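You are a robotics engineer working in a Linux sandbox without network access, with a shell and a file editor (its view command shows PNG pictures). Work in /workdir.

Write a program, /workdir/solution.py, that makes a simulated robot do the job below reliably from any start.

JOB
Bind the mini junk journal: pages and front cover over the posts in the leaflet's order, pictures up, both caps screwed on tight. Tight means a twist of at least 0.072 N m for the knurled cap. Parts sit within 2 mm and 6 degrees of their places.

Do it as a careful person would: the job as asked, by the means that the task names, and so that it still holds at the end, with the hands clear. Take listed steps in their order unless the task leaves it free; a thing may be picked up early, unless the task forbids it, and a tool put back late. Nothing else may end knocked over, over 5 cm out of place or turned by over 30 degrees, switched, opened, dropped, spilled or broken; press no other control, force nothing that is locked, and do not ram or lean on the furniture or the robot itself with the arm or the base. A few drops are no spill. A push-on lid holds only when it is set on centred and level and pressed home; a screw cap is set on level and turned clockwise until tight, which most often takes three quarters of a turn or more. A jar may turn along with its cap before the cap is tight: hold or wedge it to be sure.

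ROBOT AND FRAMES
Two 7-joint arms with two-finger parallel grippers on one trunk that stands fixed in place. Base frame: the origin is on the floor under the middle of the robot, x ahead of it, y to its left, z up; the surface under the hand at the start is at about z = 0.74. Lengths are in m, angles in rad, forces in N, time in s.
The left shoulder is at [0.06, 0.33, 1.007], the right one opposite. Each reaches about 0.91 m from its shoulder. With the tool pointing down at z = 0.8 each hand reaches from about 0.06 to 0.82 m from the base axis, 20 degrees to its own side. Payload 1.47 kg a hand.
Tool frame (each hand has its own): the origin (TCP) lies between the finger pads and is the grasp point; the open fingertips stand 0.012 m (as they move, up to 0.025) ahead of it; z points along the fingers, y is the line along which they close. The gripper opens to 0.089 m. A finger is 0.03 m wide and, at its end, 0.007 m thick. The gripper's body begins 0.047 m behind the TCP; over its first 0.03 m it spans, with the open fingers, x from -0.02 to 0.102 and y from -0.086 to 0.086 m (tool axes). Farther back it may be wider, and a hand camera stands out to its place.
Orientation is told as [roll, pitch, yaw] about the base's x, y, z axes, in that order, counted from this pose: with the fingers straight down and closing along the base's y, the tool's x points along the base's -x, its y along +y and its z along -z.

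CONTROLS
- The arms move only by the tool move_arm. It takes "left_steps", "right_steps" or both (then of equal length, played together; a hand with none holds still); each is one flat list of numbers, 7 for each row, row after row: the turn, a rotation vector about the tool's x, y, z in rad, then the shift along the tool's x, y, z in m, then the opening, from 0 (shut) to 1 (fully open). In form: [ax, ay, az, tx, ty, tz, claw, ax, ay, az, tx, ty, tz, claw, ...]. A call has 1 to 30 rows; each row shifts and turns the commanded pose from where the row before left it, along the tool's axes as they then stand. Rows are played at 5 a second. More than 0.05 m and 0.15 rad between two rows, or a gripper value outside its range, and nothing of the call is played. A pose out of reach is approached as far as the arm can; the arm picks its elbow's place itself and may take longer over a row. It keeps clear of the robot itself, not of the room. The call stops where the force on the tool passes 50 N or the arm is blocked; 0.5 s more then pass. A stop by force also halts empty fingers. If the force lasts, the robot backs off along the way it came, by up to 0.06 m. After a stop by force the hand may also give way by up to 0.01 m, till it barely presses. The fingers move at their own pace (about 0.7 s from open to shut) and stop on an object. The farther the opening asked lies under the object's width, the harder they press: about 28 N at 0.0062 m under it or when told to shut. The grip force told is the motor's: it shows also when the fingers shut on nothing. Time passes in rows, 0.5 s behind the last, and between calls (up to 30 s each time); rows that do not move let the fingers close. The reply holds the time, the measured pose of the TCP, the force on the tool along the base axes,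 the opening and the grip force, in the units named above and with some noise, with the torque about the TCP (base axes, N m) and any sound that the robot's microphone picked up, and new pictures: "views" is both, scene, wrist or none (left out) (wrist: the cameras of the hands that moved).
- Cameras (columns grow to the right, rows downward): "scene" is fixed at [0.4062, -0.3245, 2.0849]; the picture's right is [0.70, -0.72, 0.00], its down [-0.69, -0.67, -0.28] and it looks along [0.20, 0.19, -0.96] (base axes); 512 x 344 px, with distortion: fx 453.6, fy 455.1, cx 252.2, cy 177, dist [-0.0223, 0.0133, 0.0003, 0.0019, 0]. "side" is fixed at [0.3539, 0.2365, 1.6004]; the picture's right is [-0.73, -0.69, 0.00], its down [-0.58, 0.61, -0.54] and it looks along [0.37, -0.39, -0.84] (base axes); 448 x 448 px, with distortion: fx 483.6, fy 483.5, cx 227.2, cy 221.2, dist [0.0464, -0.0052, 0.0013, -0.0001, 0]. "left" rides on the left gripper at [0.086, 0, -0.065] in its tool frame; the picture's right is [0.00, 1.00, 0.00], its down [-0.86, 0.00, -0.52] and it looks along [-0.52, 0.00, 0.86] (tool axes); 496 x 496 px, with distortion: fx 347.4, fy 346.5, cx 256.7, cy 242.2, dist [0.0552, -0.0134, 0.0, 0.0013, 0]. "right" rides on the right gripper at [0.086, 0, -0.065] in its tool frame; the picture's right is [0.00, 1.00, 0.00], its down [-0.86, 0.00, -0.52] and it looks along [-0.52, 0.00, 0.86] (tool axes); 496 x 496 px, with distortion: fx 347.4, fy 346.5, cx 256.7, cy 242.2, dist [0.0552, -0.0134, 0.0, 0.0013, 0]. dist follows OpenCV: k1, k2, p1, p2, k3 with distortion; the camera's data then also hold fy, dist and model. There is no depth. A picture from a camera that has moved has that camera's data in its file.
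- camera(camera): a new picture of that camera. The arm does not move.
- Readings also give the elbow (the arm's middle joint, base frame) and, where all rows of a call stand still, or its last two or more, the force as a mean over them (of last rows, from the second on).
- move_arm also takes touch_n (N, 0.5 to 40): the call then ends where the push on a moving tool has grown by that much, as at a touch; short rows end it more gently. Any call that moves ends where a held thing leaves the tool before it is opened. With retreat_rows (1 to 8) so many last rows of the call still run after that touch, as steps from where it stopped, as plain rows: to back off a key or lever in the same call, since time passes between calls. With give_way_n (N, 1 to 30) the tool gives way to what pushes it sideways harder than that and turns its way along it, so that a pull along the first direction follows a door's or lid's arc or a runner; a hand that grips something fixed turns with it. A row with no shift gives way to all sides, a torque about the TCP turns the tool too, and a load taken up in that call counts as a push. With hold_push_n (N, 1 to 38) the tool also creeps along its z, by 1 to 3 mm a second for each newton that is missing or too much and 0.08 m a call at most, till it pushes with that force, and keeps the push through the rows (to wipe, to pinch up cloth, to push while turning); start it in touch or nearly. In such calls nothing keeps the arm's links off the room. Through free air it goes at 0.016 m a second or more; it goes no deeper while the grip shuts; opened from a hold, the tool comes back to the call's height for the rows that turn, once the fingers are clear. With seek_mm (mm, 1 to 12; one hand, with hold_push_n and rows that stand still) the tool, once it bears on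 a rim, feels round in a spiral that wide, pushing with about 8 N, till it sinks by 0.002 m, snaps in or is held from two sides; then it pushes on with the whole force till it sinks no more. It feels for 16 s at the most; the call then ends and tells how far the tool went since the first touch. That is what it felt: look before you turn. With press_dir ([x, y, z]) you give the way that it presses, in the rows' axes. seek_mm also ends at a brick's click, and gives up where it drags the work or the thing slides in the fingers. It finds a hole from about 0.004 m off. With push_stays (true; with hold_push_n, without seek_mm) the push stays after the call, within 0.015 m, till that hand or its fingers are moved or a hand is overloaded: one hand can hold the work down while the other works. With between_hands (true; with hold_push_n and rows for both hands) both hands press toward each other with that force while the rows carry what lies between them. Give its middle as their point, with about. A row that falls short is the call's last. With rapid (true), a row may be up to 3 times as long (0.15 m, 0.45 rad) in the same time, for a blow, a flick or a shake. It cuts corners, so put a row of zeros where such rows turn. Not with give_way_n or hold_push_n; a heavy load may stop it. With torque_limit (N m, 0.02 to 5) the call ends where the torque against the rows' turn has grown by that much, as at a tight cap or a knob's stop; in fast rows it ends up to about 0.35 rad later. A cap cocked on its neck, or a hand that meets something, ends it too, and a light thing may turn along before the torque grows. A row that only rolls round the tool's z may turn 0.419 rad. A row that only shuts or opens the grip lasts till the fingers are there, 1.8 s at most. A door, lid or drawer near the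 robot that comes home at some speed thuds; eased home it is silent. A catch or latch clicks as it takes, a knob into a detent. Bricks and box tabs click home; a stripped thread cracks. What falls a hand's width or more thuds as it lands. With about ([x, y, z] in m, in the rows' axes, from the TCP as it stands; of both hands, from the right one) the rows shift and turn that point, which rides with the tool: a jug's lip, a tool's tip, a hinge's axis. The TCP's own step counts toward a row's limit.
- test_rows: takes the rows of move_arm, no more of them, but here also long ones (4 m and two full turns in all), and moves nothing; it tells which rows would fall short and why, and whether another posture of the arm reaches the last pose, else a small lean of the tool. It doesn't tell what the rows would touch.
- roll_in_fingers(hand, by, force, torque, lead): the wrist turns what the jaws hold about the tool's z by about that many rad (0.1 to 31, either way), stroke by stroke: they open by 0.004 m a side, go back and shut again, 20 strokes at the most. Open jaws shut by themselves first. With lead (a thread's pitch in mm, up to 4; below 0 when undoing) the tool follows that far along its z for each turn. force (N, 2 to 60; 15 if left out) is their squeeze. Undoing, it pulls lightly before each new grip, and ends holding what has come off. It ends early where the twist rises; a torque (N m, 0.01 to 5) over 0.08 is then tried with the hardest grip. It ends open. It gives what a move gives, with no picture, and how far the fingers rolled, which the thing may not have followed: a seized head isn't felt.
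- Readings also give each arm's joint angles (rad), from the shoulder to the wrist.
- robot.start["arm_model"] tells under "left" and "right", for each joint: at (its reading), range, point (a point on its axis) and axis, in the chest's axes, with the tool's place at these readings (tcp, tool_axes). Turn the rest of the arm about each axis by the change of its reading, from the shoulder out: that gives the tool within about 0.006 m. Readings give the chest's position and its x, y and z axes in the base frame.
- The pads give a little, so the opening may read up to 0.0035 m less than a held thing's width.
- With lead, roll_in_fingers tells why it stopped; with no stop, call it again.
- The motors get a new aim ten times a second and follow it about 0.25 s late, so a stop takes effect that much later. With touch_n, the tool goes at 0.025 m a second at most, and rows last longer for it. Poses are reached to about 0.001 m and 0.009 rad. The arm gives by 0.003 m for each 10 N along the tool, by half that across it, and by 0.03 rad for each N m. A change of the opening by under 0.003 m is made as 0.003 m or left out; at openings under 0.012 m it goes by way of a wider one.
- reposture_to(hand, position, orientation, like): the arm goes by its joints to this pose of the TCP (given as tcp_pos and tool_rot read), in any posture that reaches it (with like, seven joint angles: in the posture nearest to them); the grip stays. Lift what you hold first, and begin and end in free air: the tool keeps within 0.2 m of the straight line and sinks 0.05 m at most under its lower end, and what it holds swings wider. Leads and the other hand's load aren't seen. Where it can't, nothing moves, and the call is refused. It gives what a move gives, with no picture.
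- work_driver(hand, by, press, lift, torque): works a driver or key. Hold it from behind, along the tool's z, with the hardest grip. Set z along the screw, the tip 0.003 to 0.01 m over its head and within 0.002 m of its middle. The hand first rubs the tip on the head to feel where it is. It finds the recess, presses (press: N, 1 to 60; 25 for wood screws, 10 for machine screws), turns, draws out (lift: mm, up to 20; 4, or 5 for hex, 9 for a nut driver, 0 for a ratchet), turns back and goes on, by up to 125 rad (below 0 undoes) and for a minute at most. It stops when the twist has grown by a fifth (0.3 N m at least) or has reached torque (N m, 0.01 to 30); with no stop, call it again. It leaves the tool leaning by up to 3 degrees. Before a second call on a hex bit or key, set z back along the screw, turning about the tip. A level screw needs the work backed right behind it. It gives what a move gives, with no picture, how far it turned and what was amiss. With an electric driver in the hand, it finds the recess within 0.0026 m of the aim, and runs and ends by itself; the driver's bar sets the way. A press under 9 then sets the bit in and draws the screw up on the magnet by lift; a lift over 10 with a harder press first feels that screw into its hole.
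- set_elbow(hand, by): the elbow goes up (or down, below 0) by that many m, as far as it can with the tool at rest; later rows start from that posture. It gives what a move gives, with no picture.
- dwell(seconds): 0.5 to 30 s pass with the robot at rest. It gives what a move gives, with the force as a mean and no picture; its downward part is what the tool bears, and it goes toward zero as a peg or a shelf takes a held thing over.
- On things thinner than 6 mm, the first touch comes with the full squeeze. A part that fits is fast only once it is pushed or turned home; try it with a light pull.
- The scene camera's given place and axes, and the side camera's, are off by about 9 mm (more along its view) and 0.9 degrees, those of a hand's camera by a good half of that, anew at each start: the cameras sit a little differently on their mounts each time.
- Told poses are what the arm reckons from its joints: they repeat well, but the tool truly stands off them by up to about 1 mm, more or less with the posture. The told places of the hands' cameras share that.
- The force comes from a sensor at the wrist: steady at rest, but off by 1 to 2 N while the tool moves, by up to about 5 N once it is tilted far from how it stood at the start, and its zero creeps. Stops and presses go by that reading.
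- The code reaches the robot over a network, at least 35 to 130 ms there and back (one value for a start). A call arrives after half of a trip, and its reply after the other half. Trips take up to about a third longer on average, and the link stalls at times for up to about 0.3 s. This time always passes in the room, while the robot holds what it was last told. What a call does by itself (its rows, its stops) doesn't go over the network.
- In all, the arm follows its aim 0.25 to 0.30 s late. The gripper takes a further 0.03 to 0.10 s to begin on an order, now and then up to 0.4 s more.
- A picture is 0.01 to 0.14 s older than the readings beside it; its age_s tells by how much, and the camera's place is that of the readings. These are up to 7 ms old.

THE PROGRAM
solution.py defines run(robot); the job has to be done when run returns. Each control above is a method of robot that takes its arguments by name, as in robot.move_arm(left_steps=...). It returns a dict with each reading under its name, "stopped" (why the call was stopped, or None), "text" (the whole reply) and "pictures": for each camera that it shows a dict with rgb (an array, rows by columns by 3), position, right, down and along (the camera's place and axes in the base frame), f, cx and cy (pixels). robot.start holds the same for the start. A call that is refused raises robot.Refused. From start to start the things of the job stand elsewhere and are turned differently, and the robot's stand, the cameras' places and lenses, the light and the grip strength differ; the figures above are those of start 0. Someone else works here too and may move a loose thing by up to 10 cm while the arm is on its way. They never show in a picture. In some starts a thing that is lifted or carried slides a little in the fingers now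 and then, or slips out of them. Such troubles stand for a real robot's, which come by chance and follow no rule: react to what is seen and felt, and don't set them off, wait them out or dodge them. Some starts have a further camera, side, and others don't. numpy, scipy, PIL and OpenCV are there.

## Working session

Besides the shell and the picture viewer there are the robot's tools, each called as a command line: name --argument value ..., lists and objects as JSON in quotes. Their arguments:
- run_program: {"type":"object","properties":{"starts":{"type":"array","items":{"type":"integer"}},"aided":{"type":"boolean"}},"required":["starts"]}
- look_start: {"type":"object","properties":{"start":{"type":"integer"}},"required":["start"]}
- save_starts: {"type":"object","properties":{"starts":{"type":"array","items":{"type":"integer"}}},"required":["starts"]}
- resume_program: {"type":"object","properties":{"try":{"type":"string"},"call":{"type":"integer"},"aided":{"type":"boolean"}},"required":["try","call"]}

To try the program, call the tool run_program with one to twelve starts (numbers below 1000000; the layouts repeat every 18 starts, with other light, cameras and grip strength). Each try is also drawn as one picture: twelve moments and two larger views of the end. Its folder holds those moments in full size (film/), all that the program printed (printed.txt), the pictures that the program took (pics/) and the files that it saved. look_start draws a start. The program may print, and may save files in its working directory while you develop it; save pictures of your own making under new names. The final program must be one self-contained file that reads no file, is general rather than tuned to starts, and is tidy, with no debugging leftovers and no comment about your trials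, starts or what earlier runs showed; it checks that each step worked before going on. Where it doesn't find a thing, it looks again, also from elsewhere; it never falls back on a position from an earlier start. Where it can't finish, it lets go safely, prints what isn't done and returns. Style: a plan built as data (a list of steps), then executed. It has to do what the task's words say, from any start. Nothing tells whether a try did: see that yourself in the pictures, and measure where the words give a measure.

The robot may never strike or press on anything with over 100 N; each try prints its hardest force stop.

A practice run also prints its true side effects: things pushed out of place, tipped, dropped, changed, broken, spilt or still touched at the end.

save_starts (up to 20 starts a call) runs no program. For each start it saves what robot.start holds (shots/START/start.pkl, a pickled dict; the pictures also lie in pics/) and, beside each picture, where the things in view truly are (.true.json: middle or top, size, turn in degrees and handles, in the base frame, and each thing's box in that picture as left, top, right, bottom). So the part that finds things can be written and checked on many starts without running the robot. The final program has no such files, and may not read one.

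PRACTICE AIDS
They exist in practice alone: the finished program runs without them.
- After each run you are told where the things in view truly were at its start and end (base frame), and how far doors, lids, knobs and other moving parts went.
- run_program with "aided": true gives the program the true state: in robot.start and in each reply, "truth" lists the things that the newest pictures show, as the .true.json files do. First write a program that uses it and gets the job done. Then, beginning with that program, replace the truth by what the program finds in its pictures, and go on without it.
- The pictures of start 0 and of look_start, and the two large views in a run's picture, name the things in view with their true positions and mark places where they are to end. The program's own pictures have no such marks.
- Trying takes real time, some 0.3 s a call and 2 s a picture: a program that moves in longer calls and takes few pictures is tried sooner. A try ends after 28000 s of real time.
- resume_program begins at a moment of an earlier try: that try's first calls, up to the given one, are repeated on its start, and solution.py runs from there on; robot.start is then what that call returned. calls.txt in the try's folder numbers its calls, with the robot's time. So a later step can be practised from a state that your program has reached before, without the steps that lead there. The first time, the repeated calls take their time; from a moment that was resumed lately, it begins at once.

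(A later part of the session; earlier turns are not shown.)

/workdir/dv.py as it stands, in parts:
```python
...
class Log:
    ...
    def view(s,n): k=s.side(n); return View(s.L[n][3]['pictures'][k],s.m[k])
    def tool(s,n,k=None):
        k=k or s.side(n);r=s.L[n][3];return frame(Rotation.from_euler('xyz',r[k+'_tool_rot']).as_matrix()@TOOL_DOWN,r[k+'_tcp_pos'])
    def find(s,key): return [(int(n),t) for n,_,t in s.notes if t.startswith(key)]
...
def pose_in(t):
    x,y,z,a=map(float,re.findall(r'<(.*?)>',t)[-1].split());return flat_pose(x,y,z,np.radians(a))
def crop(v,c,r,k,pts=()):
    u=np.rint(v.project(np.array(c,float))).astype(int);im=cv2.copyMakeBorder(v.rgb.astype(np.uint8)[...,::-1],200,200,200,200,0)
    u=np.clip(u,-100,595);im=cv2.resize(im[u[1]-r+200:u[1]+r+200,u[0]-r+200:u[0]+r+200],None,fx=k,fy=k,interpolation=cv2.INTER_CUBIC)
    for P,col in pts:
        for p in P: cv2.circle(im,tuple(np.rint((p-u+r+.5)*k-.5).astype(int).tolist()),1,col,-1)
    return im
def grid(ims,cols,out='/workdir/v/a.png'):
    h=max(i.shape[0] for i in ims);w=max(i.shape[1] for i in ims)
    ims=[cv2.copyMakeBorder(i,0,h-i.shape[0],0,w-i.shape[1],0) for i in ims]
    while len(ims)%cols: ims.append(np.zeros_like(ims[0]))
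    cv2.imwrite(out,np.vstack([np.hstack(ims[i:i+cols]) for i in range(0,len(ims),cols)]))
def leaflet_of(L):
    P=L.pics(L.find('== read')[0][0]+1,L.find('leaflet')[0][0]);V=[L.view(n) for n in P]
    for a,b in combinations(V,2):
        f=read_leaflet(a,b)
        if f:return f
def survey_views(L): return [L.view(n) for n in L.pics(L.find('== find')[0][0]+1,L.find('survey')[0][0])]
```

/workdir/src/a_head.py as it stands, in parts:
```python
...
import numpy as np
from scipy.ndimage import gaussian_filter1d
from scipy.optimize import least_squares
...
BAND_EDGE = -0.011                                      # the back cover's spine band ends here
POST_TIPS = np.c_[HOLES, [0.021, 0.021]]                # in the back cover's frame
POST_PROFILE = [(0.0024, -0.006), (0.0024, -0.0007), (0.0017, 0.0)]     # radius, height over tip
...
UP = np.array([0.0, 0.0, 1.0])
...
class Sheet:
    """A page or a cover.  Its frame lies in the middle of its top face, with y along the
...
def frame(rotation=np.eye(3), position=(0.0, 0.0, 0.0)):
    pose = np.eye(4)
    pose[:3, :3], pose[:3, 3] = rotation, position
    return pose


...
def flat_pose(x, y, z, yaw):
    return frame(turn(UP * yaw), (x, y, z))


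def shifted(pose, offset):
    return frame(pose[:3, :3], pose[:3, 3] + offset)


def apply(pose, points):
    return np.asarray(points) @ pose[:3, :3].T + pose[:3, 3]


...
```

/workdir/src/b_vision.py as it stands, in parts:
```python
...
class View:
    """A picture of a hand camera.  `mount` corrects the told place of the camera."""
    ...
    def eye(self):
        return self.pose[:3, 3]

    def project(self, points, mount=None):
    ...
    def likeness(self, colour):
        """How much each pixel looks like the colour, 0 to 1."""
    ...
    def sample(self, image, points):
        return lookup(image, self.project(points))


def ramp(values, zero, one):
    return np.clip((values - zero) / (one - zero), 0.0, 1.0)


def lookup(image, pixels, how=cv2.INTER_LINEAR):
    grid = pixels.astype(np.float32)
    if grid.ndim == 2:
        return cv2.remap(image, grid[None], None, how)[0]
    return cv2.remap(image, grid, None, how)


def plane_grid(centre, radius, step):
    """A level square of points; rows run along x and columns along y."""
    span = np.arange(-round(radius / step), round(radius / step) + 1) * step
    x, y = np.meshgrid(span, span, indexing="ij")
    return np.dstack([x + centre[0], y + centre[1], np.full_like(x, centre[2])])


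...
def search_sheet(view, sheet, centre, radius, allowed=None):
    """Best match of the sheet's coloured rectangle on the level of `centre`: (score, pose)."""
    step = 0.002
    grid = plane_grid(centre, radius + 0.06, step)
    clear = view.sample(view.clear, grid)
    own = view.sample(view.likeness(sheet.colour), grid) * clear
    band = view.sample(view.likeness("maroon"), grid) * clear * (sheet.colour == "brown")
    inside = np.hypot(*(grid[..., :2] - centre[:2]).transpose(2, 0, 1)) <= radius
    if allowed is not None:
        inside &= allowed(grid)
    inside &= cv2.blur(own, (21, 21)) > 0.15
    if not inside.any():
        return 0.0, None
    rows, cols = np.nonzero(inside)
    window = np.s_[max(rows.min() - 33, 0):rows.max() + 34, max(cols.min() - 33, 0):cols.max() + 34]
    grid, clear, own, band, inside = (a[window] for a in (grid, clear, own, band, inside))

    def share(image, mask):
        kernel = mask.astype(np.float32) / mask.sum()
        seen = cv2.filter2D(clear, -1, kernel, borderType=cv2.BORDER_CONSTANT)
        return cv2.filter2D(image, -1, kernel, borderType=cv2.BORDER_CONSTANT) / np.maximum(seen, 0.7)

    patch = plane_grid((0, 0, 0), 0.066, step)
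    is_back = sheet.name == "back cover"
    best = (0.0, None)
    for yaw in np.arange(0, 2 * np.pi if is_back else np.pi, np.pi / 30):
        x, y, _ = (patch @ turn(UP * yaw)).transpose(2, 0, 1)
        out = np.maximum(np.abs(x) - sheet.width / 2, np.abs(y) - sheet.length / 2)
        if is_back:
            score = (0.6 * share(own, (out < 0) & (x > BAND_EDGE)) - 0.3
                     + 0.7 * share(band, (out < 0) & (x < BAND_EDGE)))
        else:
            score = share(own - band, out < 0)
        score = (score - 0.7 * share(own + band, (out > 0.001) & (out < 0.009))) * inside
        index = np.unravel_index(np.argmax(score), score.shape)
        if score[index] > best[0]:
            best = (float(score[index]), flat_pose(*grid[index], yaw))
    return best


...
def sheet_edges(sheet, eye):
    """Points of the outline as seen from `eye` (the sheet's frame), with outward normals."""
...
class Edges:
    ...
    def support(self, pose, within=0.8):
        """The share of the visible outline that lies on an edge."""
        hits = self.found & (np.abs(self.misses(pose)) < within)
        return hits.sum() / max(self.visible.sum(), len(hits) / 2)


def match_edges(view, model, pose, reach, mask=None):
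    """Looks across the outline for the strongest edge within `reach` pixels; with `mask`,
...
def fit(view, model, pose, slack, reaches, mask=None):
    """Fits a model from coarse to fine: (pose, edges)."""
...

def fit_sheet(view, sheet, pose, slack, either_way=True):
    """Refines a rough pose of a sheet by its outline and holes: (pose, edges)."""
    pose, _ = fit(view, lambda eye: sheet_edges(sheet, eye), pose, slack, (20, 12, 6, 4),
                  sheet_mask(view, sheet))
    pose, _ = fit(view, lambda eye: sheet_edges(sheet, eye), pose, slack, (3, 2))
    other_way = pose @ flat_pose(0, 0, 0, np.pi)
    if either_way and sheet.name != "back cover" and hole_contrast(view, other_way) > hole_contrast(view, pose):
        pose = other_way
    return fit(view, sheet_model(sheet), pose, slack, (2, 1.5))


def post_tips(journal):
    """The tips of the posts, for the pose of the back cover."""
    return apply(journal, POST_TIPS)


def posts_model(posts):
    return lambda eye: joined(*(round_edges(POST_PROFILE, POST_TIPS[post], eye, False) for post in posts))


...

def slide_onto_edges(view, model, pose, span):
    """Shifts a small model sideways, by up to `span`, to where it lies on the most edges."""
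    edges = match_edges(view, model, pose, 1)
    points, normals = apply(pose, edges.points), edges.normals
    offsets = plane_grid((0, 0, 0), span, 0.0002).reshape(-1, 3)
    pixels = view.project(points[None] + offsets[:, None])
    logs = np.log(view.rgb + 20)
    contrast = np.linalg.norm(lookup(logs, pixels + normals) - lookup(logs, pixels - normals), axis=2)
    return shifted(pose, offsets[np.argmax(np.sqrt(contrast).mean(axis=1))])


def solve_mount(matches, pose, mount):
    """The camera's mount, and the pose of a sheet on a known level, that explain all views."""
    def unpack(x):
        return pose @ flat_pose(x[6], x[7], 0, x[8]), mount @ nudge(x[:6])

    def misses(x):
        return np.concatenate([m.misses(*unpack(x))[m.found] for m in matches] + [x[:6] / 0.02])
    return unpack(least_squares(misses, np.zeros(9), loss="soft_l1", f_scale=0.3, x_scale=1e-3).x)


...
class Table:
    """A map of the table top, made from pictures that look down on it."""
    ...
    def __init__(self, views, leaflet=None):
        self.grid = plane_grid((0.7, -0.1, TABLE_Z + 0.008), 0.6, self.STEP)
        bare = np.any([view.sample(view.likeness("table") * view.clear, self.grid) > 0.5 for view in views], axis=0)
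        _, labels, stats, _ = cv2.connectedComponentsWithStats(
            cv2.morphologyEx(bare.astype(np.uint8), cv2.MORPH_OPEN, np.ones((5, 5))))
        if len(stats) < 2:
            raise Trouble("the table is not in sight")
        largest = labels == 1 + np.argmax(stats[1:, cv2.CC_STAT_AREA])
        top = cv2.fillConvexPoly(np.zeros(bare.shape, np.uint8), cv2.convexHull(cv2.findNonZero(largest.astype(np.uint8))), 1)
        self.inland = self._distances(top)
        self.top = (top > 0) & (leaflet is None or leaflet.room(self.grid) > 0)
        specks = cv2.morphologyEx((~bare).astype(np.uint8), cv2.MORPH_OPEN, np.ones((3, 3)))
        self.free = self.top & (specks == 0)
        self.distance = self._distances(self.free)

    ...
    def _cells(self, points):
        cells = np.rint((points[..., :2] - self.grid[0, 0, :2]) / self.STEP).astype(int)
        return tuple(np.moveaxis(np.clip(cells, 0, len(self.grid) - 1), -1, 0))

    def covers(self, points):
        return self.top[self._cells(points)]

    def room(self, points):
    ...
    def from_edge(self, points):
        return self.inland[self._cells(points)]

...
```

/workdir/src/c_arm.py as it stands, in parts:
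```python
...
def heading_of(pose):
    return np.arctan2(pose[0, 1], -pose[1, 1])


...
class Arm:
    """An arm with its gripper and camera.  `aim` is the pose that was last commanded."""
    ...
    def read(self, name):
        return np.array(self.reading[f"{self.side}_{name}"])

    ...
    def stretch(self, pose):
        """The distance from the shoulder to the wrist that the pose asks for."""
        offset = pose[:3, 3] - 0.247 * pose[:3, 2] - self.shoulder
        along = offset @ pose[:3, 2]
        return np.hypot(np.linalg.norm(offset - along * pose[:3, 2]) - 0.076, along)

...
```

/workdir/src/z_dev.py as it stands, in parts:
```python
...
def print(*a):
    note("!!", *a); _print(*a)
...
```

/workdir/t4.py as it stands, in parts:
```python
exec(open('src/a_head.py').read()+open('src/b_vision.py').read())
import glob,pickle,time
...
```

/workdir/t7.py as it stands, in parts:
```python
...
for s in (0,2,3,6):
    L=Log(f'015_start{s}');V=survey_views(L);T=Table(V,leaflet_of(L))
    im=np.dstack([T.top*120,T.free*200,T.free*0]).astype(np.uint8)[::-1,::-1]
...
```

```bash
cd /workdir && grep -v STOP runs/017_start0/notes.txt | cut -c1-620; grep -E "posts|locate front" runs/015_start0/notes.txt | sed -n '28,50p' | cut -c1-150
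```

```text
0 0s p0 <0.6790 -0.0676 0.7900 23.2>
3 422s Traceback (most recent call last):
    return a.ndim
           ^^^^^^
AttributeError: 'list' object has no attribute 'ndim'

During handling of the above exception, another exception occurred:

Traceback (most recent call last):
  File "solution.py", line 1413, in run
    _run(_Spy(robot))
    ~~~~^^^^^^^^^^^^^
  File "solution.py", line 1374, in run
    note(arm.reading["stopped"], [ (k,v) for k,v in arm.reading.items() if not k.startswith(("left","chest","text","right"))]); note(1e3*(arm.pose-p0)[:3,3], arm.read("force"))
    ~~~~^^^^^^^^^^^^^^^^^^^^^^^^^^^^^^^^^^^^^^^^^^^^^^^^^^^^^^^^^^^^^^^^^^^^^^^^^^^^^^^^^^^^^^^^^^^^^^^^^^^^^^^^^^^^^^^^^^^^^^
  File "solution.py", line 1393, in note
    _NOTES.append("%d %.0fs " % tuple(_N) + " ".join(_fmt(v) for v in a))
                                            ~~~~~~~~^^^^^^^^^^^^^^^^^^^^
  File "solution.py", line 1393, in <genexpr>
    _NOTES.append("%d %.0fs " % tuple(_N) + " ".join(_fmt(v) for v in a))
                                                     ~~~~^^^
  File "solution.py", line 1387, in _fmt
    if isinstance(a, (list, np.ndarray)) and np.ndim(a):
                                             ~~~~~~~^^^
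ValueError: setting an array element with a sequence. The requested array has an inhomogeneous shape after 2 dimensions. The detected shape was (5, 2) + inhomogeneous part.

206 343s == put the front cover over the posts
217 365s posts 0.838 [0.391 0.0053 -1.6 0.387 -0.320 -1.6] <0.6460 -0.0875 0.7414 -90.5>
221 370s locate front cover 0.645 0.830 <0.7061 0.0694 0.7614 -61.7>
227 381s posts 0.857 [0.225 -0.583 0.930 0.241 0.356 0.930] <0.6459 -0.0876 0.7423 -91.4>
236 393s locate front cover 0.776 0.821 <0.6461 -0.0869 0.7560 -91.4>
236 393s posts 0.800 [0.0778 -0.148 -0.915 0.0776 -0.156 -0.915] <0.6462 -0.0870 0.7421 -91.4>
246 409s posts 0.538 [2.7 1.2 -0.0000 2.7 1.2 -0.0000] <0.6489 -0.0858 0.7421 -91.4>
251 414s posts 0.487 [0.275 -0.247 -0.0000 0.275 -0.247 -0.0000] <0.6492 -0.0861 0.7421 -91.4>
256 420s posts 0.538 [0.503 0.305 -0.0001 0.503 0.305 -0.0001] <0.6497 -0.0858 0.7421 -91.4>
261 426s posts 0.538 [0.0446 0.181 0.0000 0.0446 0.181 0.0000] <0.6497 -0.0856 0.7421 -91.4>
266 432s posts 0.590 [0.526 -0.0748 -0.0000 0.526 -0.0748 -0.0000] <0.6503 -0.0857 0.7421 -91.4>
271 438s posts 0.872 [-2.6 -1.0 0.0002 -2.6 -1.0 0.0001] <0.6477 -0.0867 0.7421 -91.4>
279 450s locate front cover 0.746 0.768 <0.6477 -0.0861 0.7560 -91.5>
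279 450s posts 0.590 [0.346 -0.434 -0.0000 0.346 -0.434 -0.0001] <0.6480 -0.0866 0.7430 -91.5>
293 475s locate front cover 0.753 0.741 <0.6514 -0.0868 0.7560 -91.5>
293 475s posts 0.769 [0.138 -0.184 -0.0000 0.138 -0.184 -0.0000] <0.6515 -0.0870 0.7430 -91.5>
375 670s locate front cover 0.738 0.786 <0.6503 -0.0862 0.7560 -90.3>
375 670s posts 0.564 [0.432 -0.0509 -0.0000 0.432 -0.0509 -0.0000] <0.6507 -0.0863 0.7430 -90.3>
390 695s locate front cover 0.751 0.750 <0.6528 -0.0876 0.7560 -90.4>
390 695s posts 0.553 [0.425 -0.165 -0.0000 0.425 -0.165 -0.0000] <0.6532 -0.0878 0.7430 -90.4>
424 749s locate front cover 0.750 0.759 <0.6529 -0.0892 0.7560 -90.7>
424 749s posts 0.744 [0.432 -0.0585 -0.0000 0.432 -0.0585 -0.0001] <0.6534 -0.0892 0.7430 -90.7>
```

```bash
cd /workdir && grep -B6 -A8 -m1 "fell short" runs/015_start0/notes.txt | cut -c1-170; for s in 009_start1 015_start0 015_start2 015_start3 015_start6; do echo == $s; python3 - $s <<'E'
import sys,re
L=open(f'runs/{sys.argv[1]}/notes.txt').read().split('\n')
for i,l in enumerate(L):
    if re.match(r'\d+ \d+s down',l):
        j=max(k for k in range(i) if ' posts ' in L[k]);p=L[j].split(' ',2)
        print(p[0],p[2].split('<')[0][6:],'|',L[j-1].split(' ',2)[2][5:],'|',l.split(' ',2)[2][5:].rsplit('[',1)[0])
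E
done | cut -c1-190
```

```text
181 303s held 0.757 [0.0833 -0.455 -0.132] [0.248 0.161 -0.0486]
184 308s seated 0.821 [-0.260 -0.995 1.9] [0.734 0.700 -0.110]
184 308s == put the front cover over the posts
187 312s locate purple page 0.857 0.812 <0.6457 -0.0872 0.7530 -90.8>
187 312s posts 0.825 [0.422 -0.0461 -1.1 0.419 -0.319 -1.1] <0.6462 -0.0874 0.7419 -90.5>
191 316s locate front cover 0.660 0.812 <0.7058 0.0696 0.7615 -61.7>
192 317s !! put the front cover over the posts: the right arm fell short of a pose
194 320s == put the front cover over the posts
199 331s survey purple page 0.863 <0.6457 -0.0883 0.7530 -91.3>
199 331s survey front cover 0.834 <0.5043 -0.1845 0.7610 179.8>
199 331s caps [0.753 -0.213 0.740] [0.859 0.0042 0.740]
202 338s locate purple page 0.853 0.759 <0.6462 -0.0870 0.7530 -90.9>
202 338s posts 0.782 [0.459 -0.0937 -0.872 0.456 -0.342 -0.872] <0.6467 -0.0872 0.7421 -90.7>
206 343s locate front cover 0.694 0.234 <0.4814 -0.1821 0.7724 99.0>
206 343s !! put the front cover over the posts: the front cover is not where it was
== 009_start1
87 0.829 [0.160 -0.406 0.446 0.155 0.121 0.446]  | 0.786 [0.0894 0.255 0.989] [0.0425 0.301 -0.0145] | True 18.0 [0.0583 -0.440 -4.9] 
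92 0.921 [0.715 -0.963 0.0643 0.714 -0.811 0.0643]  | 0.781 [0.434 0.292 -0.245] [0.0367 -0.0182 -0.0566] | False 18.3 [-0.126 0.419 -18.7] 
113 0.961 [-0.0496 0.0178 0.954 -0.0492 0.226 0.954]  | 0.661 [-0.0607 -0.313 1.2] [-0.136 -1.0 -0.0794] | False 15.1 [0.104 0.185 -15.6] 
134 0.870 [0.393 -0.0457 1.6 0.394 0.151 1.6]  | 0.796 [0.219 0.156 1.5] [0.0820 -1.1 -0.0235] | False 12.8 [0.455 -0.200 -13.4] 
156 0.872 [-0.0456 -0.199 0.107 -0.0441 0.0636 0.107]  | 0.727 [0.151 -0.303 0.986] [0.146 -1.6 0.0074] | False 11.1 [-0.222 0.333 -10.9] 
178 0.868 [-0.161 -0.250 1.5 -0.159 0.0666 1.5]  | 0.757 [0.310 -0.329 0.431] [0.172 -1.1 -0.0994] | False 9.6 [0.0015 -0.245 -10.1] 
198 0.909 [-0.184 -0.190 0.596 -0.177 0.420 0.596]  | 0.821 [0.233 0.185 0.0694] [-0.306 -1.5 -0.0499] | False 7.5 [-0.210 0.123 -7.7] 
== 015_start0
86 0.831 [0.0947 -0.715 0.380 0.0981 -0.250 0.380]  | 0.837 [0.598 0.270 1.2] [-0.456 -0.982 0.0105] | False 17.3 [0.202 -0.288 -17.9] 
106 0.987 [-0.100 -0.482 0.617 -0.0939 -0.0130 0.617]  | 0.713 [0.775 0.458 0.804] [-0.367 -1.8 -0.0967] | False 15.1 [-0.457 -0.162 -15.7] 
126 0.844 [-0.311 0.248 -0.951 -0.311 0.210 -0.951]  | 0.780 [0.426 0.413 0.0747] [-0.367 -1.0 -0.0633] | False 14.3 [0.507 -0.379 -14.2] 
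147 0.805 [0.207 0.0547 0.676 0.205 -0.107 0.676]  | 0.737 [0.0105 0.148 0.181] [0.0321 -0.148 -0.0673] | True 12.8 [0.220 0.268 -4.7] 
152 0.831 [0.681 0.139 -0.0199 0.683 0.272 -0.0200]  | 0.758 [0.0975 0.163 0.328] [0.253 -0.122 0.0896] | True 12.4 [0.457 -0.597 -4.0] 
157 0.697 [0.699 -0.455 -0.0984 0.702 -0.289 -0.0984]  | 0.730 [0.0415 -0.0231 -0.0906] [-0.0382 0.0160 -0.0639] | False 12.5 [-0.102 0.136 -12.5] 
178 0.923 [-0.0835 0.816 -0.0345 -0.0948 0.196 -0.0345]  | 0.747 [0.371 0.394 0.717] [-0.239 -1.3 0.210] | False 9.3 [-0.590 0.337 -9.6] 
227 0.857 [0.225 -0.583 0.930 0.241 0.356 0.930]  | 0.918 [0.524 0.315 -0.170] [-0.678 -1.6 -0.153] | False 7.8 [0.627 0.471 -7.3] 
== 015_start2
86 0.692 [-0.198 -0.103 0.537 -0.198 0.0609 0.537]  | 0.733 [0.0290 0.393 1.1] [0.0310 -1.9 -0.0920] | False 16.5 [0.367 0.481 -16.3] 
106 0.974 [-0.408 -0.0791 0.456 -0.407 0.317 0.456]  | 0.759 [0.193 -0.109 1.1] [-0.0018 -1.6 0.0579] | False 14.8 [-0.467 -0.406 -15.6] 
126 0.789 [0.607 0.211 3.0 0.606 0.187 3.0]  | 0.685 [0.176 0.466 1.5] [-0.0501 -2.3 -0.0723] | False 12.3 [-0.239 0.183 -12.7] 
146 0.615 [0.211 -0.201 0.952 0.214 0.195 0.952]  | 0.847 [0.0930 0.575 0.437] [0.123 -0.776 0.0683] | False 12.1 [0.157 0.313 -11.2] 
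166 0.896 [0.435 -0.0514 2.9 0.423 -0.712 2.9]  | 0.790 [0.0905 0.531 0.930] [0.396 -1.3 -0.103] | False 10.1 [-0.138 0.0516 -10.2] 
201 0.821 [-0.315 -0.678 0.544 -0.305 0.108 0.544]  | 0.848 [0.460 0.0769 -0.193] [-0.299 -0.211 0.138] | True 8.8 [0.643 -0.0170 -3.5] 
206 0.821 [0.572 0.320 0.175 0.583 0.814 0.175]  | 0.853 [-0.557 0.0993 0.143] [-0.146 0.0338 0.0004] | False 8.7 [0.179 0.553 -8.8] 
== 015_start3
90 0.805 [0.378 -0.793 0.0531 0.376 -0.251 0.0531]  | 0.772 [-0.0346 0.340 1.2] [0.0112 -2.1 -0.0835] | False 16.4 [0.792 0.458 -15.2] 
110 0.883 [0.282 -0.622 -0.754 0.281 -0.105 -0.754]  | 0.796 [0.306 0.339 0.591] [-0.102 1.4 0.0920] | False 15.2 [0.170 -0.0316 -15.1] 
130 0.795 [1.0 -0.194 1.3 1.0 0.0506 1.3]  | 0.696 [0.382 -0.123 0.439] [-0.0247 -1.6 -0.316] | False 13.3 [-0.0398 -0.0200 -13.4] 
150 0.727 [0.157 -0.659 -0.493 0.159 -0.222 -0.493]  | 0.690 [0.365 0.525 0.574] [0.192 2.9 -0.0421] | False 10.5 [-0.0100 0.381 -10.5] 
169 0.792 [1.2 -0.509 1.4 1.2 -0.159 1.4]  | 0.758 [0.0603 -0.191 0.894] [-0.0738 -2.0 -0.381] | False 8.7 [-0.0910 -0.234 -8.7] 
211 0.818 [-0.0482 -0.118 -0.529 -0.0483 -0.120 -0.529]  | 0.852 [0.0907 -0.0457 -0.222] [-0.348 -0.827 0.0254] | False 8.4 [0.124 -0.285 -8.6] 
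== 015_start6
86 0.859 [0.136 -0.303 0.288 0.133 0.0799 0.288]  | 0.857 [-0.818 -0.0930 1.2] [0.0171 1.6 -0.0081] | False 17.0 [-0.378 0.147 -16.9] 
107 0.896 [0.285 0.261 -0.0539 0.286 0.203 -0.0540]  | 0.741 [-0.733 0.648 0.899] [0.0412 1.3 0.0349] | False 15.9 [0.652 -0.262 -16.2] 
128 0.962 [0.241 -0.153 1.3 0.240 -0.0105 1.3]  | 0.755 [-0.724 0.137 1.3] [0.180 -2.0 -0.104] | False 12.8 [-0.0832 0.246 -12.2] 
149 0.792 [-0.0382 0.204 -0.250 -0.0403 0.530 -0.250]  | 0.750 [-0.631 0.232 -2.9] [-2.5 -0.485 -0.366] | False 15.6 [-0.312 0.171 -15.6] 
170 0.782 [-0.522 0.280 -0.144 -0.522 0.372 -0.144]  | 0.828 [-0.791 0.178 1.6] [0.135 1.2 0.0804] | False 8.3 [0.130 -0.285 -8.6] 
202 0.753 [0.0095 -0.233 0.106 0.0091 0.147 0.106]  | 0.885 [-0.561 -0.0840 0.401] [-0.307 1.1 0.101] | True 7.9 [0.169 -0.203 -4.3] 
207 0.844 [0.342 -0.622 -0.288 0.343 -0.291 -0.288]  | 0.938 [0.0317 0.0882 -0.0511] [-0.182 -0.0451 -0.0010] | True 7.9 [0.278 -0.163 -4.3] 
212 0.792 [0.401 -0.204 0.121 0.401 -0.154 0.121]  | 0.885 [-0.237 -0.188 0.0760] [-0.0065 0.0923 -0.0499] | False 7.8 [-0.191 0.530 -7.3] 
```

```bash
cd /workdir && python3 - <<'E'
from dv import *
class R: pass
L=Log('015_start0');r=R();r.start=L.start;a=Arm(r,'right')
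for n in (190,191,192,193):
    e=L.L[n];p=L.tool(n,'right');print(n,e[1],p[:3,3]*1e3,np.degrees(heading_of(p)),np.arccos(-p[2,2]),a.stretch(p),e[3]['right_joint angles'],e[3]['stopped'],[k for k in e[3] if not k.startswith(('left','right'))])
print(a.limits)
E
sed -n 188,193p runs/015_start0/calls.txt | cut -c1-250
```

```text
190 move_arm [687.4  60.  846.6] 27.84529428791023 0.3050063527052213 0.5947043351107477 [0.541, 0.857, 0.03, 1.225, -0.066, 0.756, 0.112] None ['stopped', 'time', 'chest position', 'chest axes', 'pictures']
191 move_arm [687.2  60.3 845.6] 27.862609193166577 0.30300159934897425 0.5950389910327607 [0.541, 0.859, 0.03, 1.223, -0.066, 0.757, 0.112] None ['stopped', 'time', 'chest position', 'chest axes', 'pictures']
192 move_arm [696.3  64.8 821.7] 28.395367408384182 0.30699999999999894 0.6025895727759685 [0.538, 0.935, 0.035, 1.161, -0.066, 0.74, 0.101] None ['stopped', 'time', 'chest position', 'chest axes', 'pictures']
193 move_arm [695.1  63.2 817.8] 28.395367408384182 0.3000000000000001 0.6020880771668732 [0.538, 0.937, 0.035, 1.168, -0.066, 0.74, 0.099] None ['stopped', 'time', 'chest position', 'chest axes', 'pictures']
[[-3.05  3.05]
 [-2.02  2.06]
 [-3.05  3.05]
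 [-0.05  3.16]
 [-3.05  3.05]
 [-1.66  3.11]
 [-3.05  3.05]]
188 312.6 s move_arm
189 314.3 s reposture_to
190 315.1 s move_arm
191 316.4 s move_arm
192 317.4 s move_arm
193 318.8 s move_arm
```

```bash
cd /workdir && python3 - <<'E'
import re
p='src/b_vision.py';s=open(p).read()
a=s.index('def slide_onto_edges');b=s.index('def solve_mount')
s=s[:a]+'''def fit_small(view, model, pose, span, slack):
    """Fits a small model from the likeliest places within `span` of the pose: (pose, support)."""
    edges = match_edges(view, model, pose, 1)
    offsets = plane_grid((0, 0, 0), span, 0.0002)
    pixels = view.project(apply(pose, edges.points) + offsets.reshape(-1, 1, 3))
    logs = np.log(view.rgb + 20)
    contrast = np.linalg.norm(lookup(logs, pixels + edges.normals) - lookup(logs, pixels - edges.normals), axis=2)
    score = np.sqrt(contrast).mean(axis=1).reshape(offsets.shape[:2])
    peaks = score == maximum_filter(score, 5)
    starts = [np.zeros(3), *offsets[peaks][np.argsort(-score[peaks])[:3]]]
    fits = [fit(view, model, shifted(pose, start), slack, (2, 1.5, 1.5)) for start in starts]
    return max(((pose, edges.support(pose)) for pose, edges in fits), key=lambda found: found[1])


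'''+s[b:]
s=s.replace("cv2.morphologyEx(bare.astype(np.uint8), cv2.MORPH_OPEN, np.ones((5, 5))))","cv2.morphologyEx(bare.astype(np.uint8), cv2.MORPH_OPEN, np.ones((15, 15))))")
s=s.replace("        return self.top[self._cells(points)]\n","        return self.top[self._cells(points)] & (self.from_edge(points) > 0.008)\n")
open(p,'w').write(s)
p='src/a_head.py';s=open(p).read()
s=s.replace("import gaussian_filter1d","import gaussian_filter1d, maximum_filter")
open(p,'w').write(s)
E
cat > t8.py <<'E'
from dv import *
ims=[]
for s,prior,calls in ((0,flat_pose(.6462,-.0870,.743,np.radians(-91.4)),(246,251,256,271)),(3,None,None),(6,None,None)):
    L=Log(f'015_start{s}')
    n0=L.find('take cap')[0][0]
    if prior is None:
        prior=pose_in([t for n,t in L.find('posts') if n<n0][-1]);prior[2,3]=.743;calls=[n for n,t in L.find('posts') if n>n0][:1]
    base=pose_in([t for n,t in L.find('cap 0') if n<n0][-1])[:3,3]
    side=L.side(calls[0]);held=np.linalg.inv(L.tool(n0,side))@frame(position=base);held[1,3]=0
    for n in calls:
        v=L.view(n)
        p,sup=fit_small(v,posts_model([0]),prior,0.0025,(0.002,0.002,1e-5,1e-4,1e-4,1e-4))
        c=L.tool(n)@held
        q,e=fit(v,cap_model,c,(0.002,0.002,1e-5,1e-4,1e-4,1e-4),(3,2,1.5))
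        print(s,n,sup,1e3*(p-prior)[:3,3],'cap',e.support(q),e.visible.mean(),1e3*(np.linalg.inv(L.tool(n))@q-held)[:3,3])
        e0=match_edges(v,cap_model,c,1)
        ims.append(crop(v,c[:3,3]+UP*.006,35,5,[(v.project(apply(c,e0.points)),(0,0,255)),(e.pixels[e.found],(0,255,0))]))
        e1=match_edges(v,posts_model([0]),p,1)
        ims.append(crop(v,post_tips(p)[0],35,5,[(v.project(apply(p,e1.points)),(0,0,255))]))
grid(ims,4)
for s in (0,2,3,6):
    L=Log(f'015_start{s}');V=survey_views(L);T=Table(V,leaflet_of(L))
    print(s,T.grid[T.top][:,0].min(),[ (round(search_sheet(v,Sheet('front cover','brown',.056,.096,.003),np.array([.68,v.eye[1],.761]),.33,T.covers)[0],2)) for v in V])
E
python3 t8.py
```

```text
0 246 0.6153846153846154 [1.12 0.51 0.  ] cap 0.7692307692307693 0.38461538461538464 [-0.2  0.5  0. ]
0 251 0.6666666666666666 [0.84 0.12 0.  ] cap 0.7948717948717948 0.3974358974358974 [-0.16  0.91  0.  ]
0 256 0.9487179487179487 [1.02 0.2  0.  ] cap 0.7435897435897436 0.3717948717948718 [-0.39  0.59  0.  ]
0 271 0.8717948717948718 [1.96 0.46 0.  ] cap 0.8205128205128205 0.4230769230769231 [-1.07  0.91  0.  ]
3 230 0.8974358974358975 [-0.1  -0.21  0.  ] cap 0.717948717948718 0.38461538461538464 [-0.63 -0.36 -0.2 ]
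6 232 0.7708333333333334 [-0.05  0.18  0.  ] cap 0.8409090909090909 0.5945945945945946 [ 0.53 -0.26  0.36]
0 0.5289999999999999 [0.45, 0.7]
2 0.481 [0.63, 0.59]
3 0.481 [0.44, 0.61]
6 0.481 [0.48, 0.69]
```

View /workdir/v/a.png

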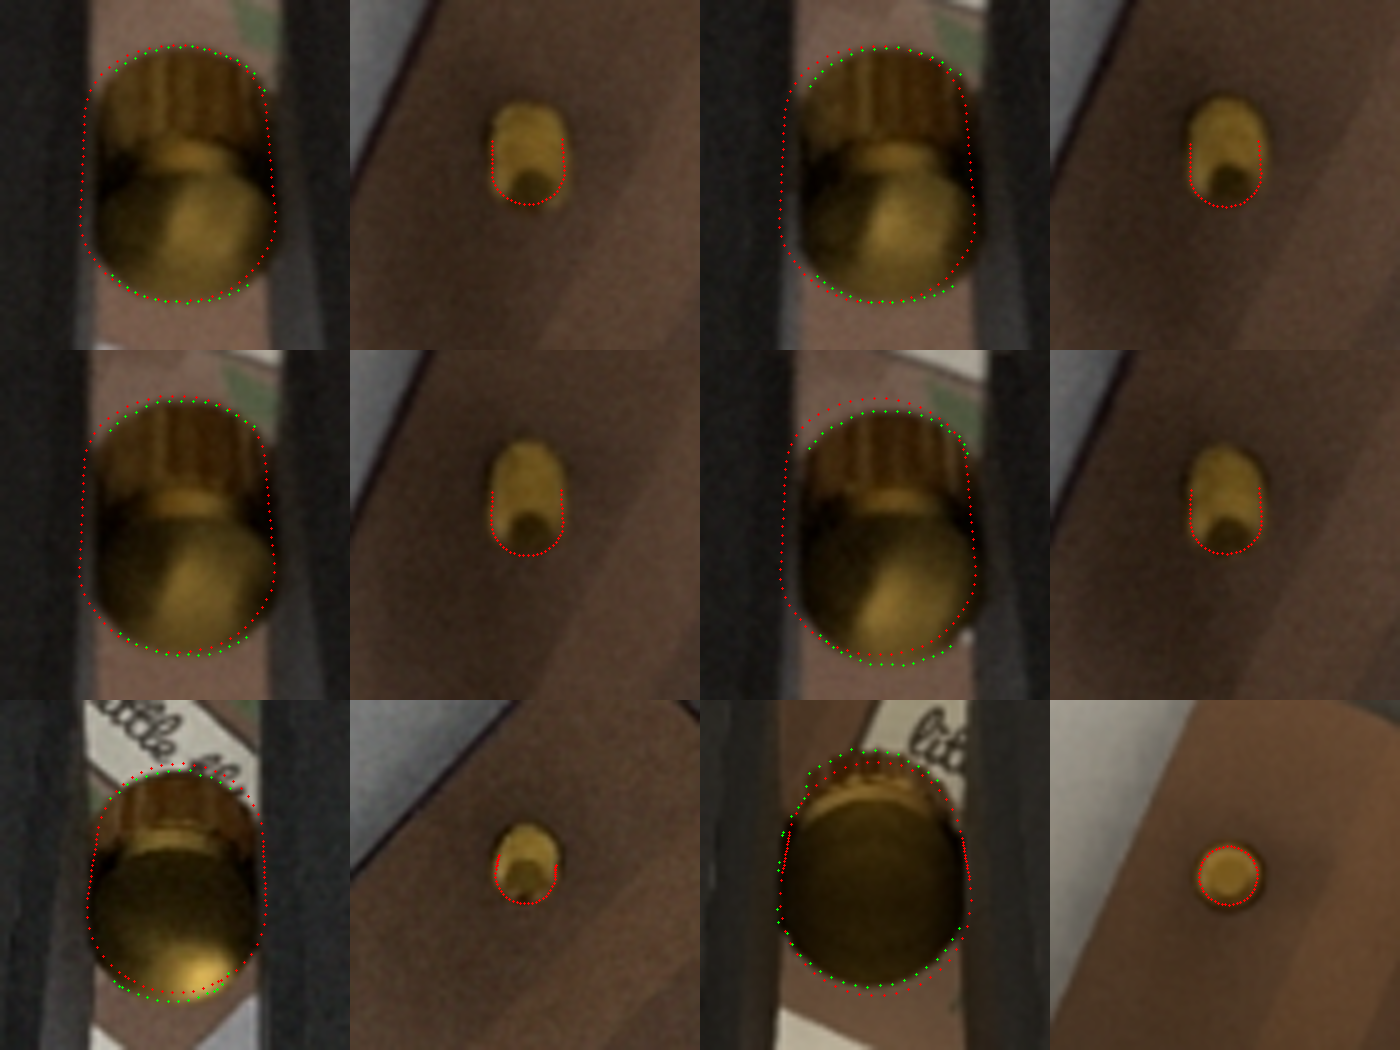

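```bash
cd /workdir && cat > t9.py <<'E'
from dv import *
ims=[];F=Sheet('front cover','brown',.056,.096,.003)
for s in (0,2,3,6):
    L=Log(f'015_start{s}');V=survey_views(L);T=Table(V,leaflet_of(L))
    for v in V:
        sc,p=search_sheet(v,F,np.array([.68,v.eye[1],.761]),.33,T.covers);print(s,round(sc,2),p[:3,3]*1e3)
        if s in(2,3):
            pts=v.project(apply(p,sheet_edges(F,np.array([0,0,1.]))[0]))
            ims.append(crop(v,p[:3,3],70,2,[(pts,(0,0,255))]))
            w=View.__new__(View);w.__dict__=dict(v.__dict__);w.rgb=np.dstack([v.likeness('maroon'),v.likeness('brown'),v.likeness('table')])*255
            ims.append(crop(w,p[:3,3],70,2))
L=Log('015_start6');n,t=L.find('locate front')[0];v=L.view(n);p=pose_in(t)
g=apply(p,plane_grid((0,0,0),.056,.0004));ims.append(v.sample(v.rgb,g).astype(np.uint8)[...,::-1][:280,:280])
for c in ('blue','yellow','pink'):
    n,t=L.find('locate '+c)[0];v=L.view(n);p=pose_in(t)
    g=apply(p,plane_grid((0,0,0),.056,.0004));ims.append(v.sample(v.rgb,g).astype(np.uint8)[...,::-1][:280,:280])
grid(ims,4)
E
python3 t9.py
```

```text
0 0.45 [ 696.   -185.96  761.  ]
0 0.7 [706.  71. 761.]
2 0.63 [678.   -75.64 761.  ]
2 0.59 [552.     8.98 761.  ]
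3 0.44 [ 716.   -230.92  761.  ]
3 0.61 [600.   -17.92 761.  ]
6 0.48 [640.   -91.54 761.  ]
6 0.69 [686.   147.16 761.  ]
```

View /workdir/v/a.png

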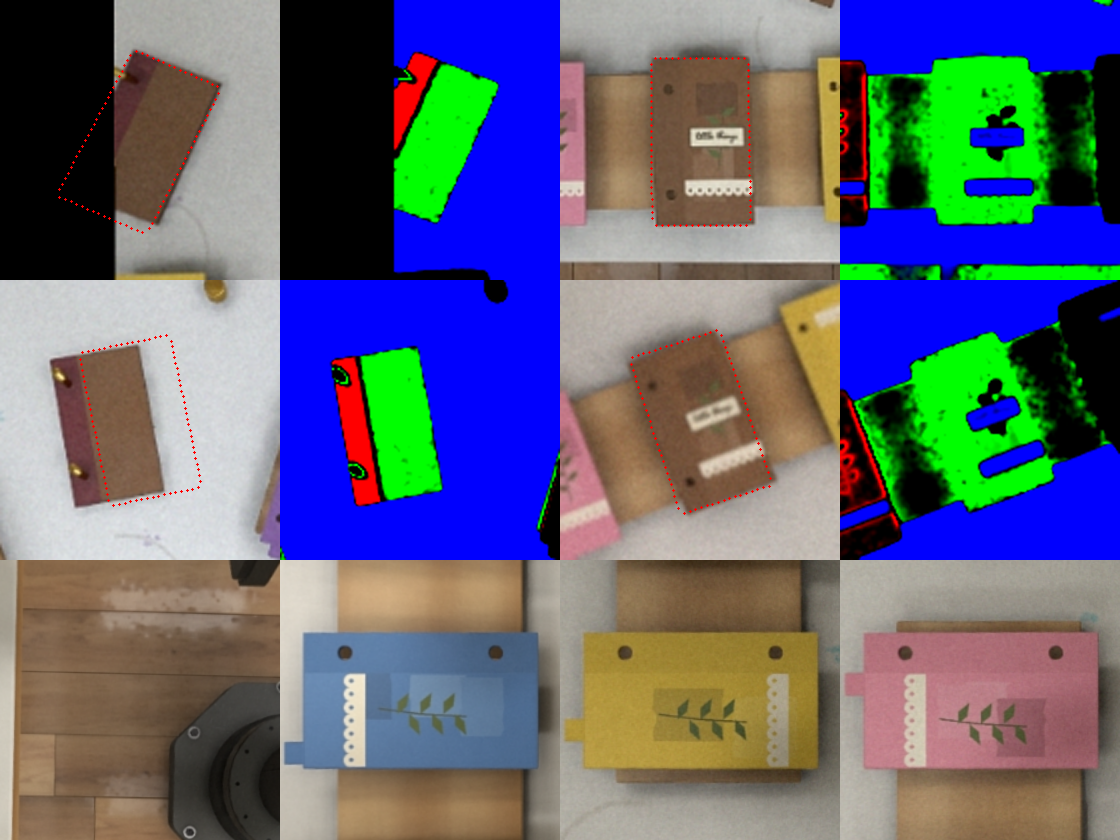

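```bash
cd /workdir && python3 - <<'E'
def sub(p,pairs):
    s=open(p).read()
    for a,b in pairs:
        assert s.count(a)==1,(p,a,s.count(a))
        s=s.replace(a,b)
    open(p,'w').write(s)
def between(p,a,b,new):
    s=open(p).read();i=s.index(a);j=s.index(b,i+1);open(p,'w').write(s[:i]+new+s[j:])
open('ed.py','w').write('''def sub(p,pairs):
    p='/workdir/src/'+p;s=open(p).read()
    for a,b in pairs:
        assert s.count(a)==1,(p,a,s.count(a))
        s=s.replace(a,b)
    open(p,'w').write(s)
def between(p,a,b,new):
    p='/workdir/src/'+p;s=open(p).read();i=s.index(a);j=s.index(b,i+1);open(p,'w').write(s[:i]+new+s[j:])
''')
sub('src/b_vision.py',[
('''    inside = np.hypot(*(grid''','''    white = view.sample(view.likeness("table"), grid) * clear
    inside = np.hypot(*(grid'''),
("    grid, clear, own, band, inside = (a[window] for a in (grid, clear, own, band, inside))","    grid, clear, own, band, white, inside = (a[window] for a in (grid, clear, own, band, white, inside))"),
('''    is_back = sheet.name == "back cover"
''',''),
("2 * np.pi if is_back else np.pi,",'2 * np.pi if sheet.colour == "brown" else np.pi,'),
("        if is_back:\n",'        if sheet.name == "back cover":\n'),
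('''            score = share(own - band, out < 0)
''','''            score = share(own - band, out < 0)
        if sheet.name == "front cover":
            score += 0.5 * share(white, (np.abs(x - LABEL_X) < 0.013) & (np.abs(y) < 0.004)) - 0.25
'''),
('''def fit_sheet(''','''def lace_share(view, sheet):
    """How much of the sheet's top face is pale, as the lace on its picture side is."""
    points = plane_grid((0.008, 0, 0), 1.0, 0.025) * (0.016, 0.042, 0) + (0.008, 0, 0)
    saturation = view.sample(view.saturation, apply(sheet.pose, points))
    return np.mean(saturation < 0.6 * np.median(saturation))


def fit_sheet('''),
])
sub('src/a_head.py',[("POST_TIPS =","LABEL_X = 0.008                                         # the middle of the front cover's label\nPOST_TIPS =")])
E
sed -i 's/plane_grid((0.008, 0, 0), 1.0, 0.025)/plane_grid((0, 0, 0), 1.0, 0.025)/' src/b_vision.py
cat > t9.py <<'E'
from dv import *
ims=[];F=Sheet('front cover','brown',.056,.096,.003)
for s in ('009_start1','015_start0','015_start2','015_start3','015_start6'):
    L=Log(s);V=survey_views(L);T=Table(V,leaflet_of(L));out=[]
    for v in V:
        sc,p=search_sheet(v,F,np.array([.68,v.eye[1],.761]),.33,T.covers);out.append(round(sc,2))
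    sh=[]
    for n,t in L.find('locate'):
        p=pose_in(t)
        if p[2,3]>0.758 and p[0,3]>.52 and p[2,3]<.763:
            F.pose=p;v=L.view(n);sh.append((t.split()[1],round(float(lace_share(v,F)),3)))
            if 'front' in t:
                g=apply(p,plane_grid((0,0,0),.056,.0004));im=v.sample(v.rgb,g).astype(np.uint8)[...,::-1].copy();cv2.rectangle(im,(130,int(140+(.008-.013)/.0004)),(150,int(140+.021/.0004)),(0,0,255));ims.append(im)
                sh.append(round(search_sheet(v,F,p[:3,3],.04)[0],2))
    print(s,out,sh)
grid(ims,4)
E
python3 t9.py
```

```text
009_start1 [0.58, 0.68] [('blue', 0.148), ('yellow', 0.097), ('green', 0.099), ('pink', 0.124), ('purple', 0.155), ('front', 0.229), 0.79]
015_start0 [0.51, 0.87] [('blue', 0.152), ('yellow', 0.1), ('green', 0.103), ('pink', 0.128), ('purple', 0.173), ('front', 0.248), 0.87, ('front', 0.246), 0.86]
015_start2 [0.56, 0.81] [('blue', 0.145), ('yellow', 0.1), ('green', 0.105), ('pink', 0.133), ('purple', 0.17), ('front', 0.239), 0.79]
015_start3 [0.56, 0.83] [('blue', 0.152), ('yellow', 0.1), ('green', 0.104), ('pink', 0.133), ('purple', 0.17), ('front', 0.228), 0.81]
015_start6 [0.61, 0.82] [('blue', 0.15), ('yellow', 0.099), ('green', 0.102), ('pink', 0.131), ('purple', 0.165), ('front', 0.227), 0.85]
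```

View /workdir/v/a.png

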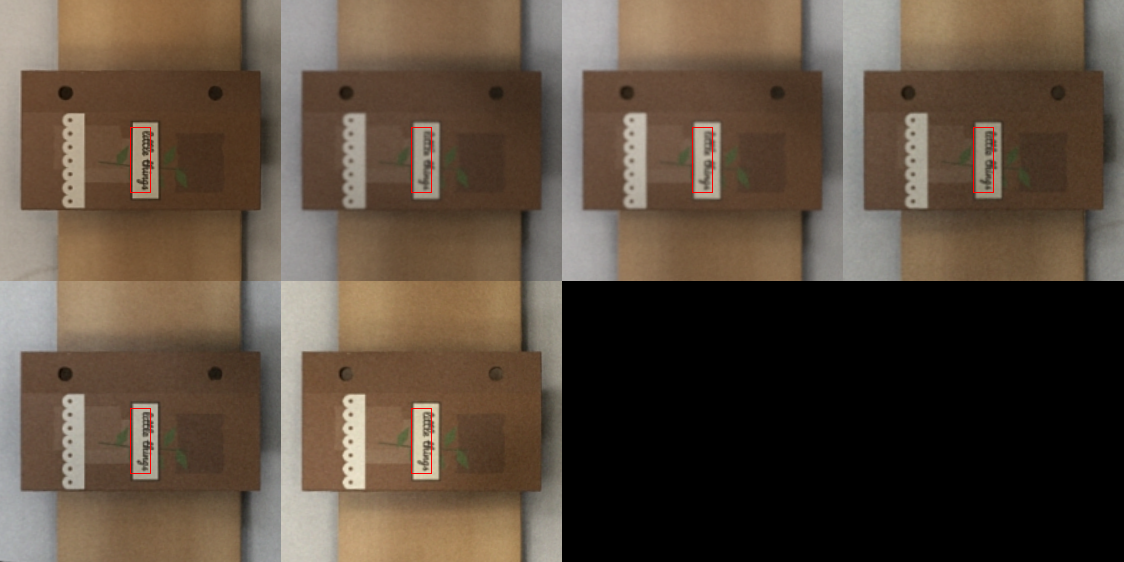

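```bash
cd /workdir && python3 - <<'E'
from ed import *
sub('b_vision.py',[
('''    white = view.sample(view.likeness("table"), grid) * clear
''','''    pale = view.sample(ramp(view.saturation, 0.34, 0.24), grid) * clear
'''),
("grid, clear, own, band, white, inside = (a[window] for a in (grid, clear, own, band, white, inside))","grid, clear, own, band, pale, inside = (a[window] for a in (grid, clear, own, band, pale, inside))"),
('''        if sheet.name == "front cover":
            score += 0.5 * share(white, (np.abs(x - LABEL_X) < 0.013) & (np.abs(y) < 0.004)) - 0.25
''','''        if sheet.name == "front cover":
            off_label = np.maximum(np.abs(x - LABEL[0]) - 0.015, np.abs(y - LABEL[1]) - 0.005)
            beside = share(own, (off_label > 0.002) & (out < 0) & (np.abs(y) < 0.016))
            score += 0.4 * np.minimum(share(pale, off_label < -0.001), beside) - 0.15
'''),
])
sub('a_head.py',[("LABEL_X = 0.008                                         #","LABEL = (0.008, 0.002)                                  #")])
E
python3 t9.py | cut -c1-30,140-
```

```text
009_start1 [0.54, 0.76] [('blu
015_start0 [0.55, 0.88] [('blufront', 0.246), 0.86]
015_start2 [0.57, 0.79] [('blu
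015_start3 [0.52, 0.81] [('blu
015_start6 [0.56, 0.87] [('blu
```

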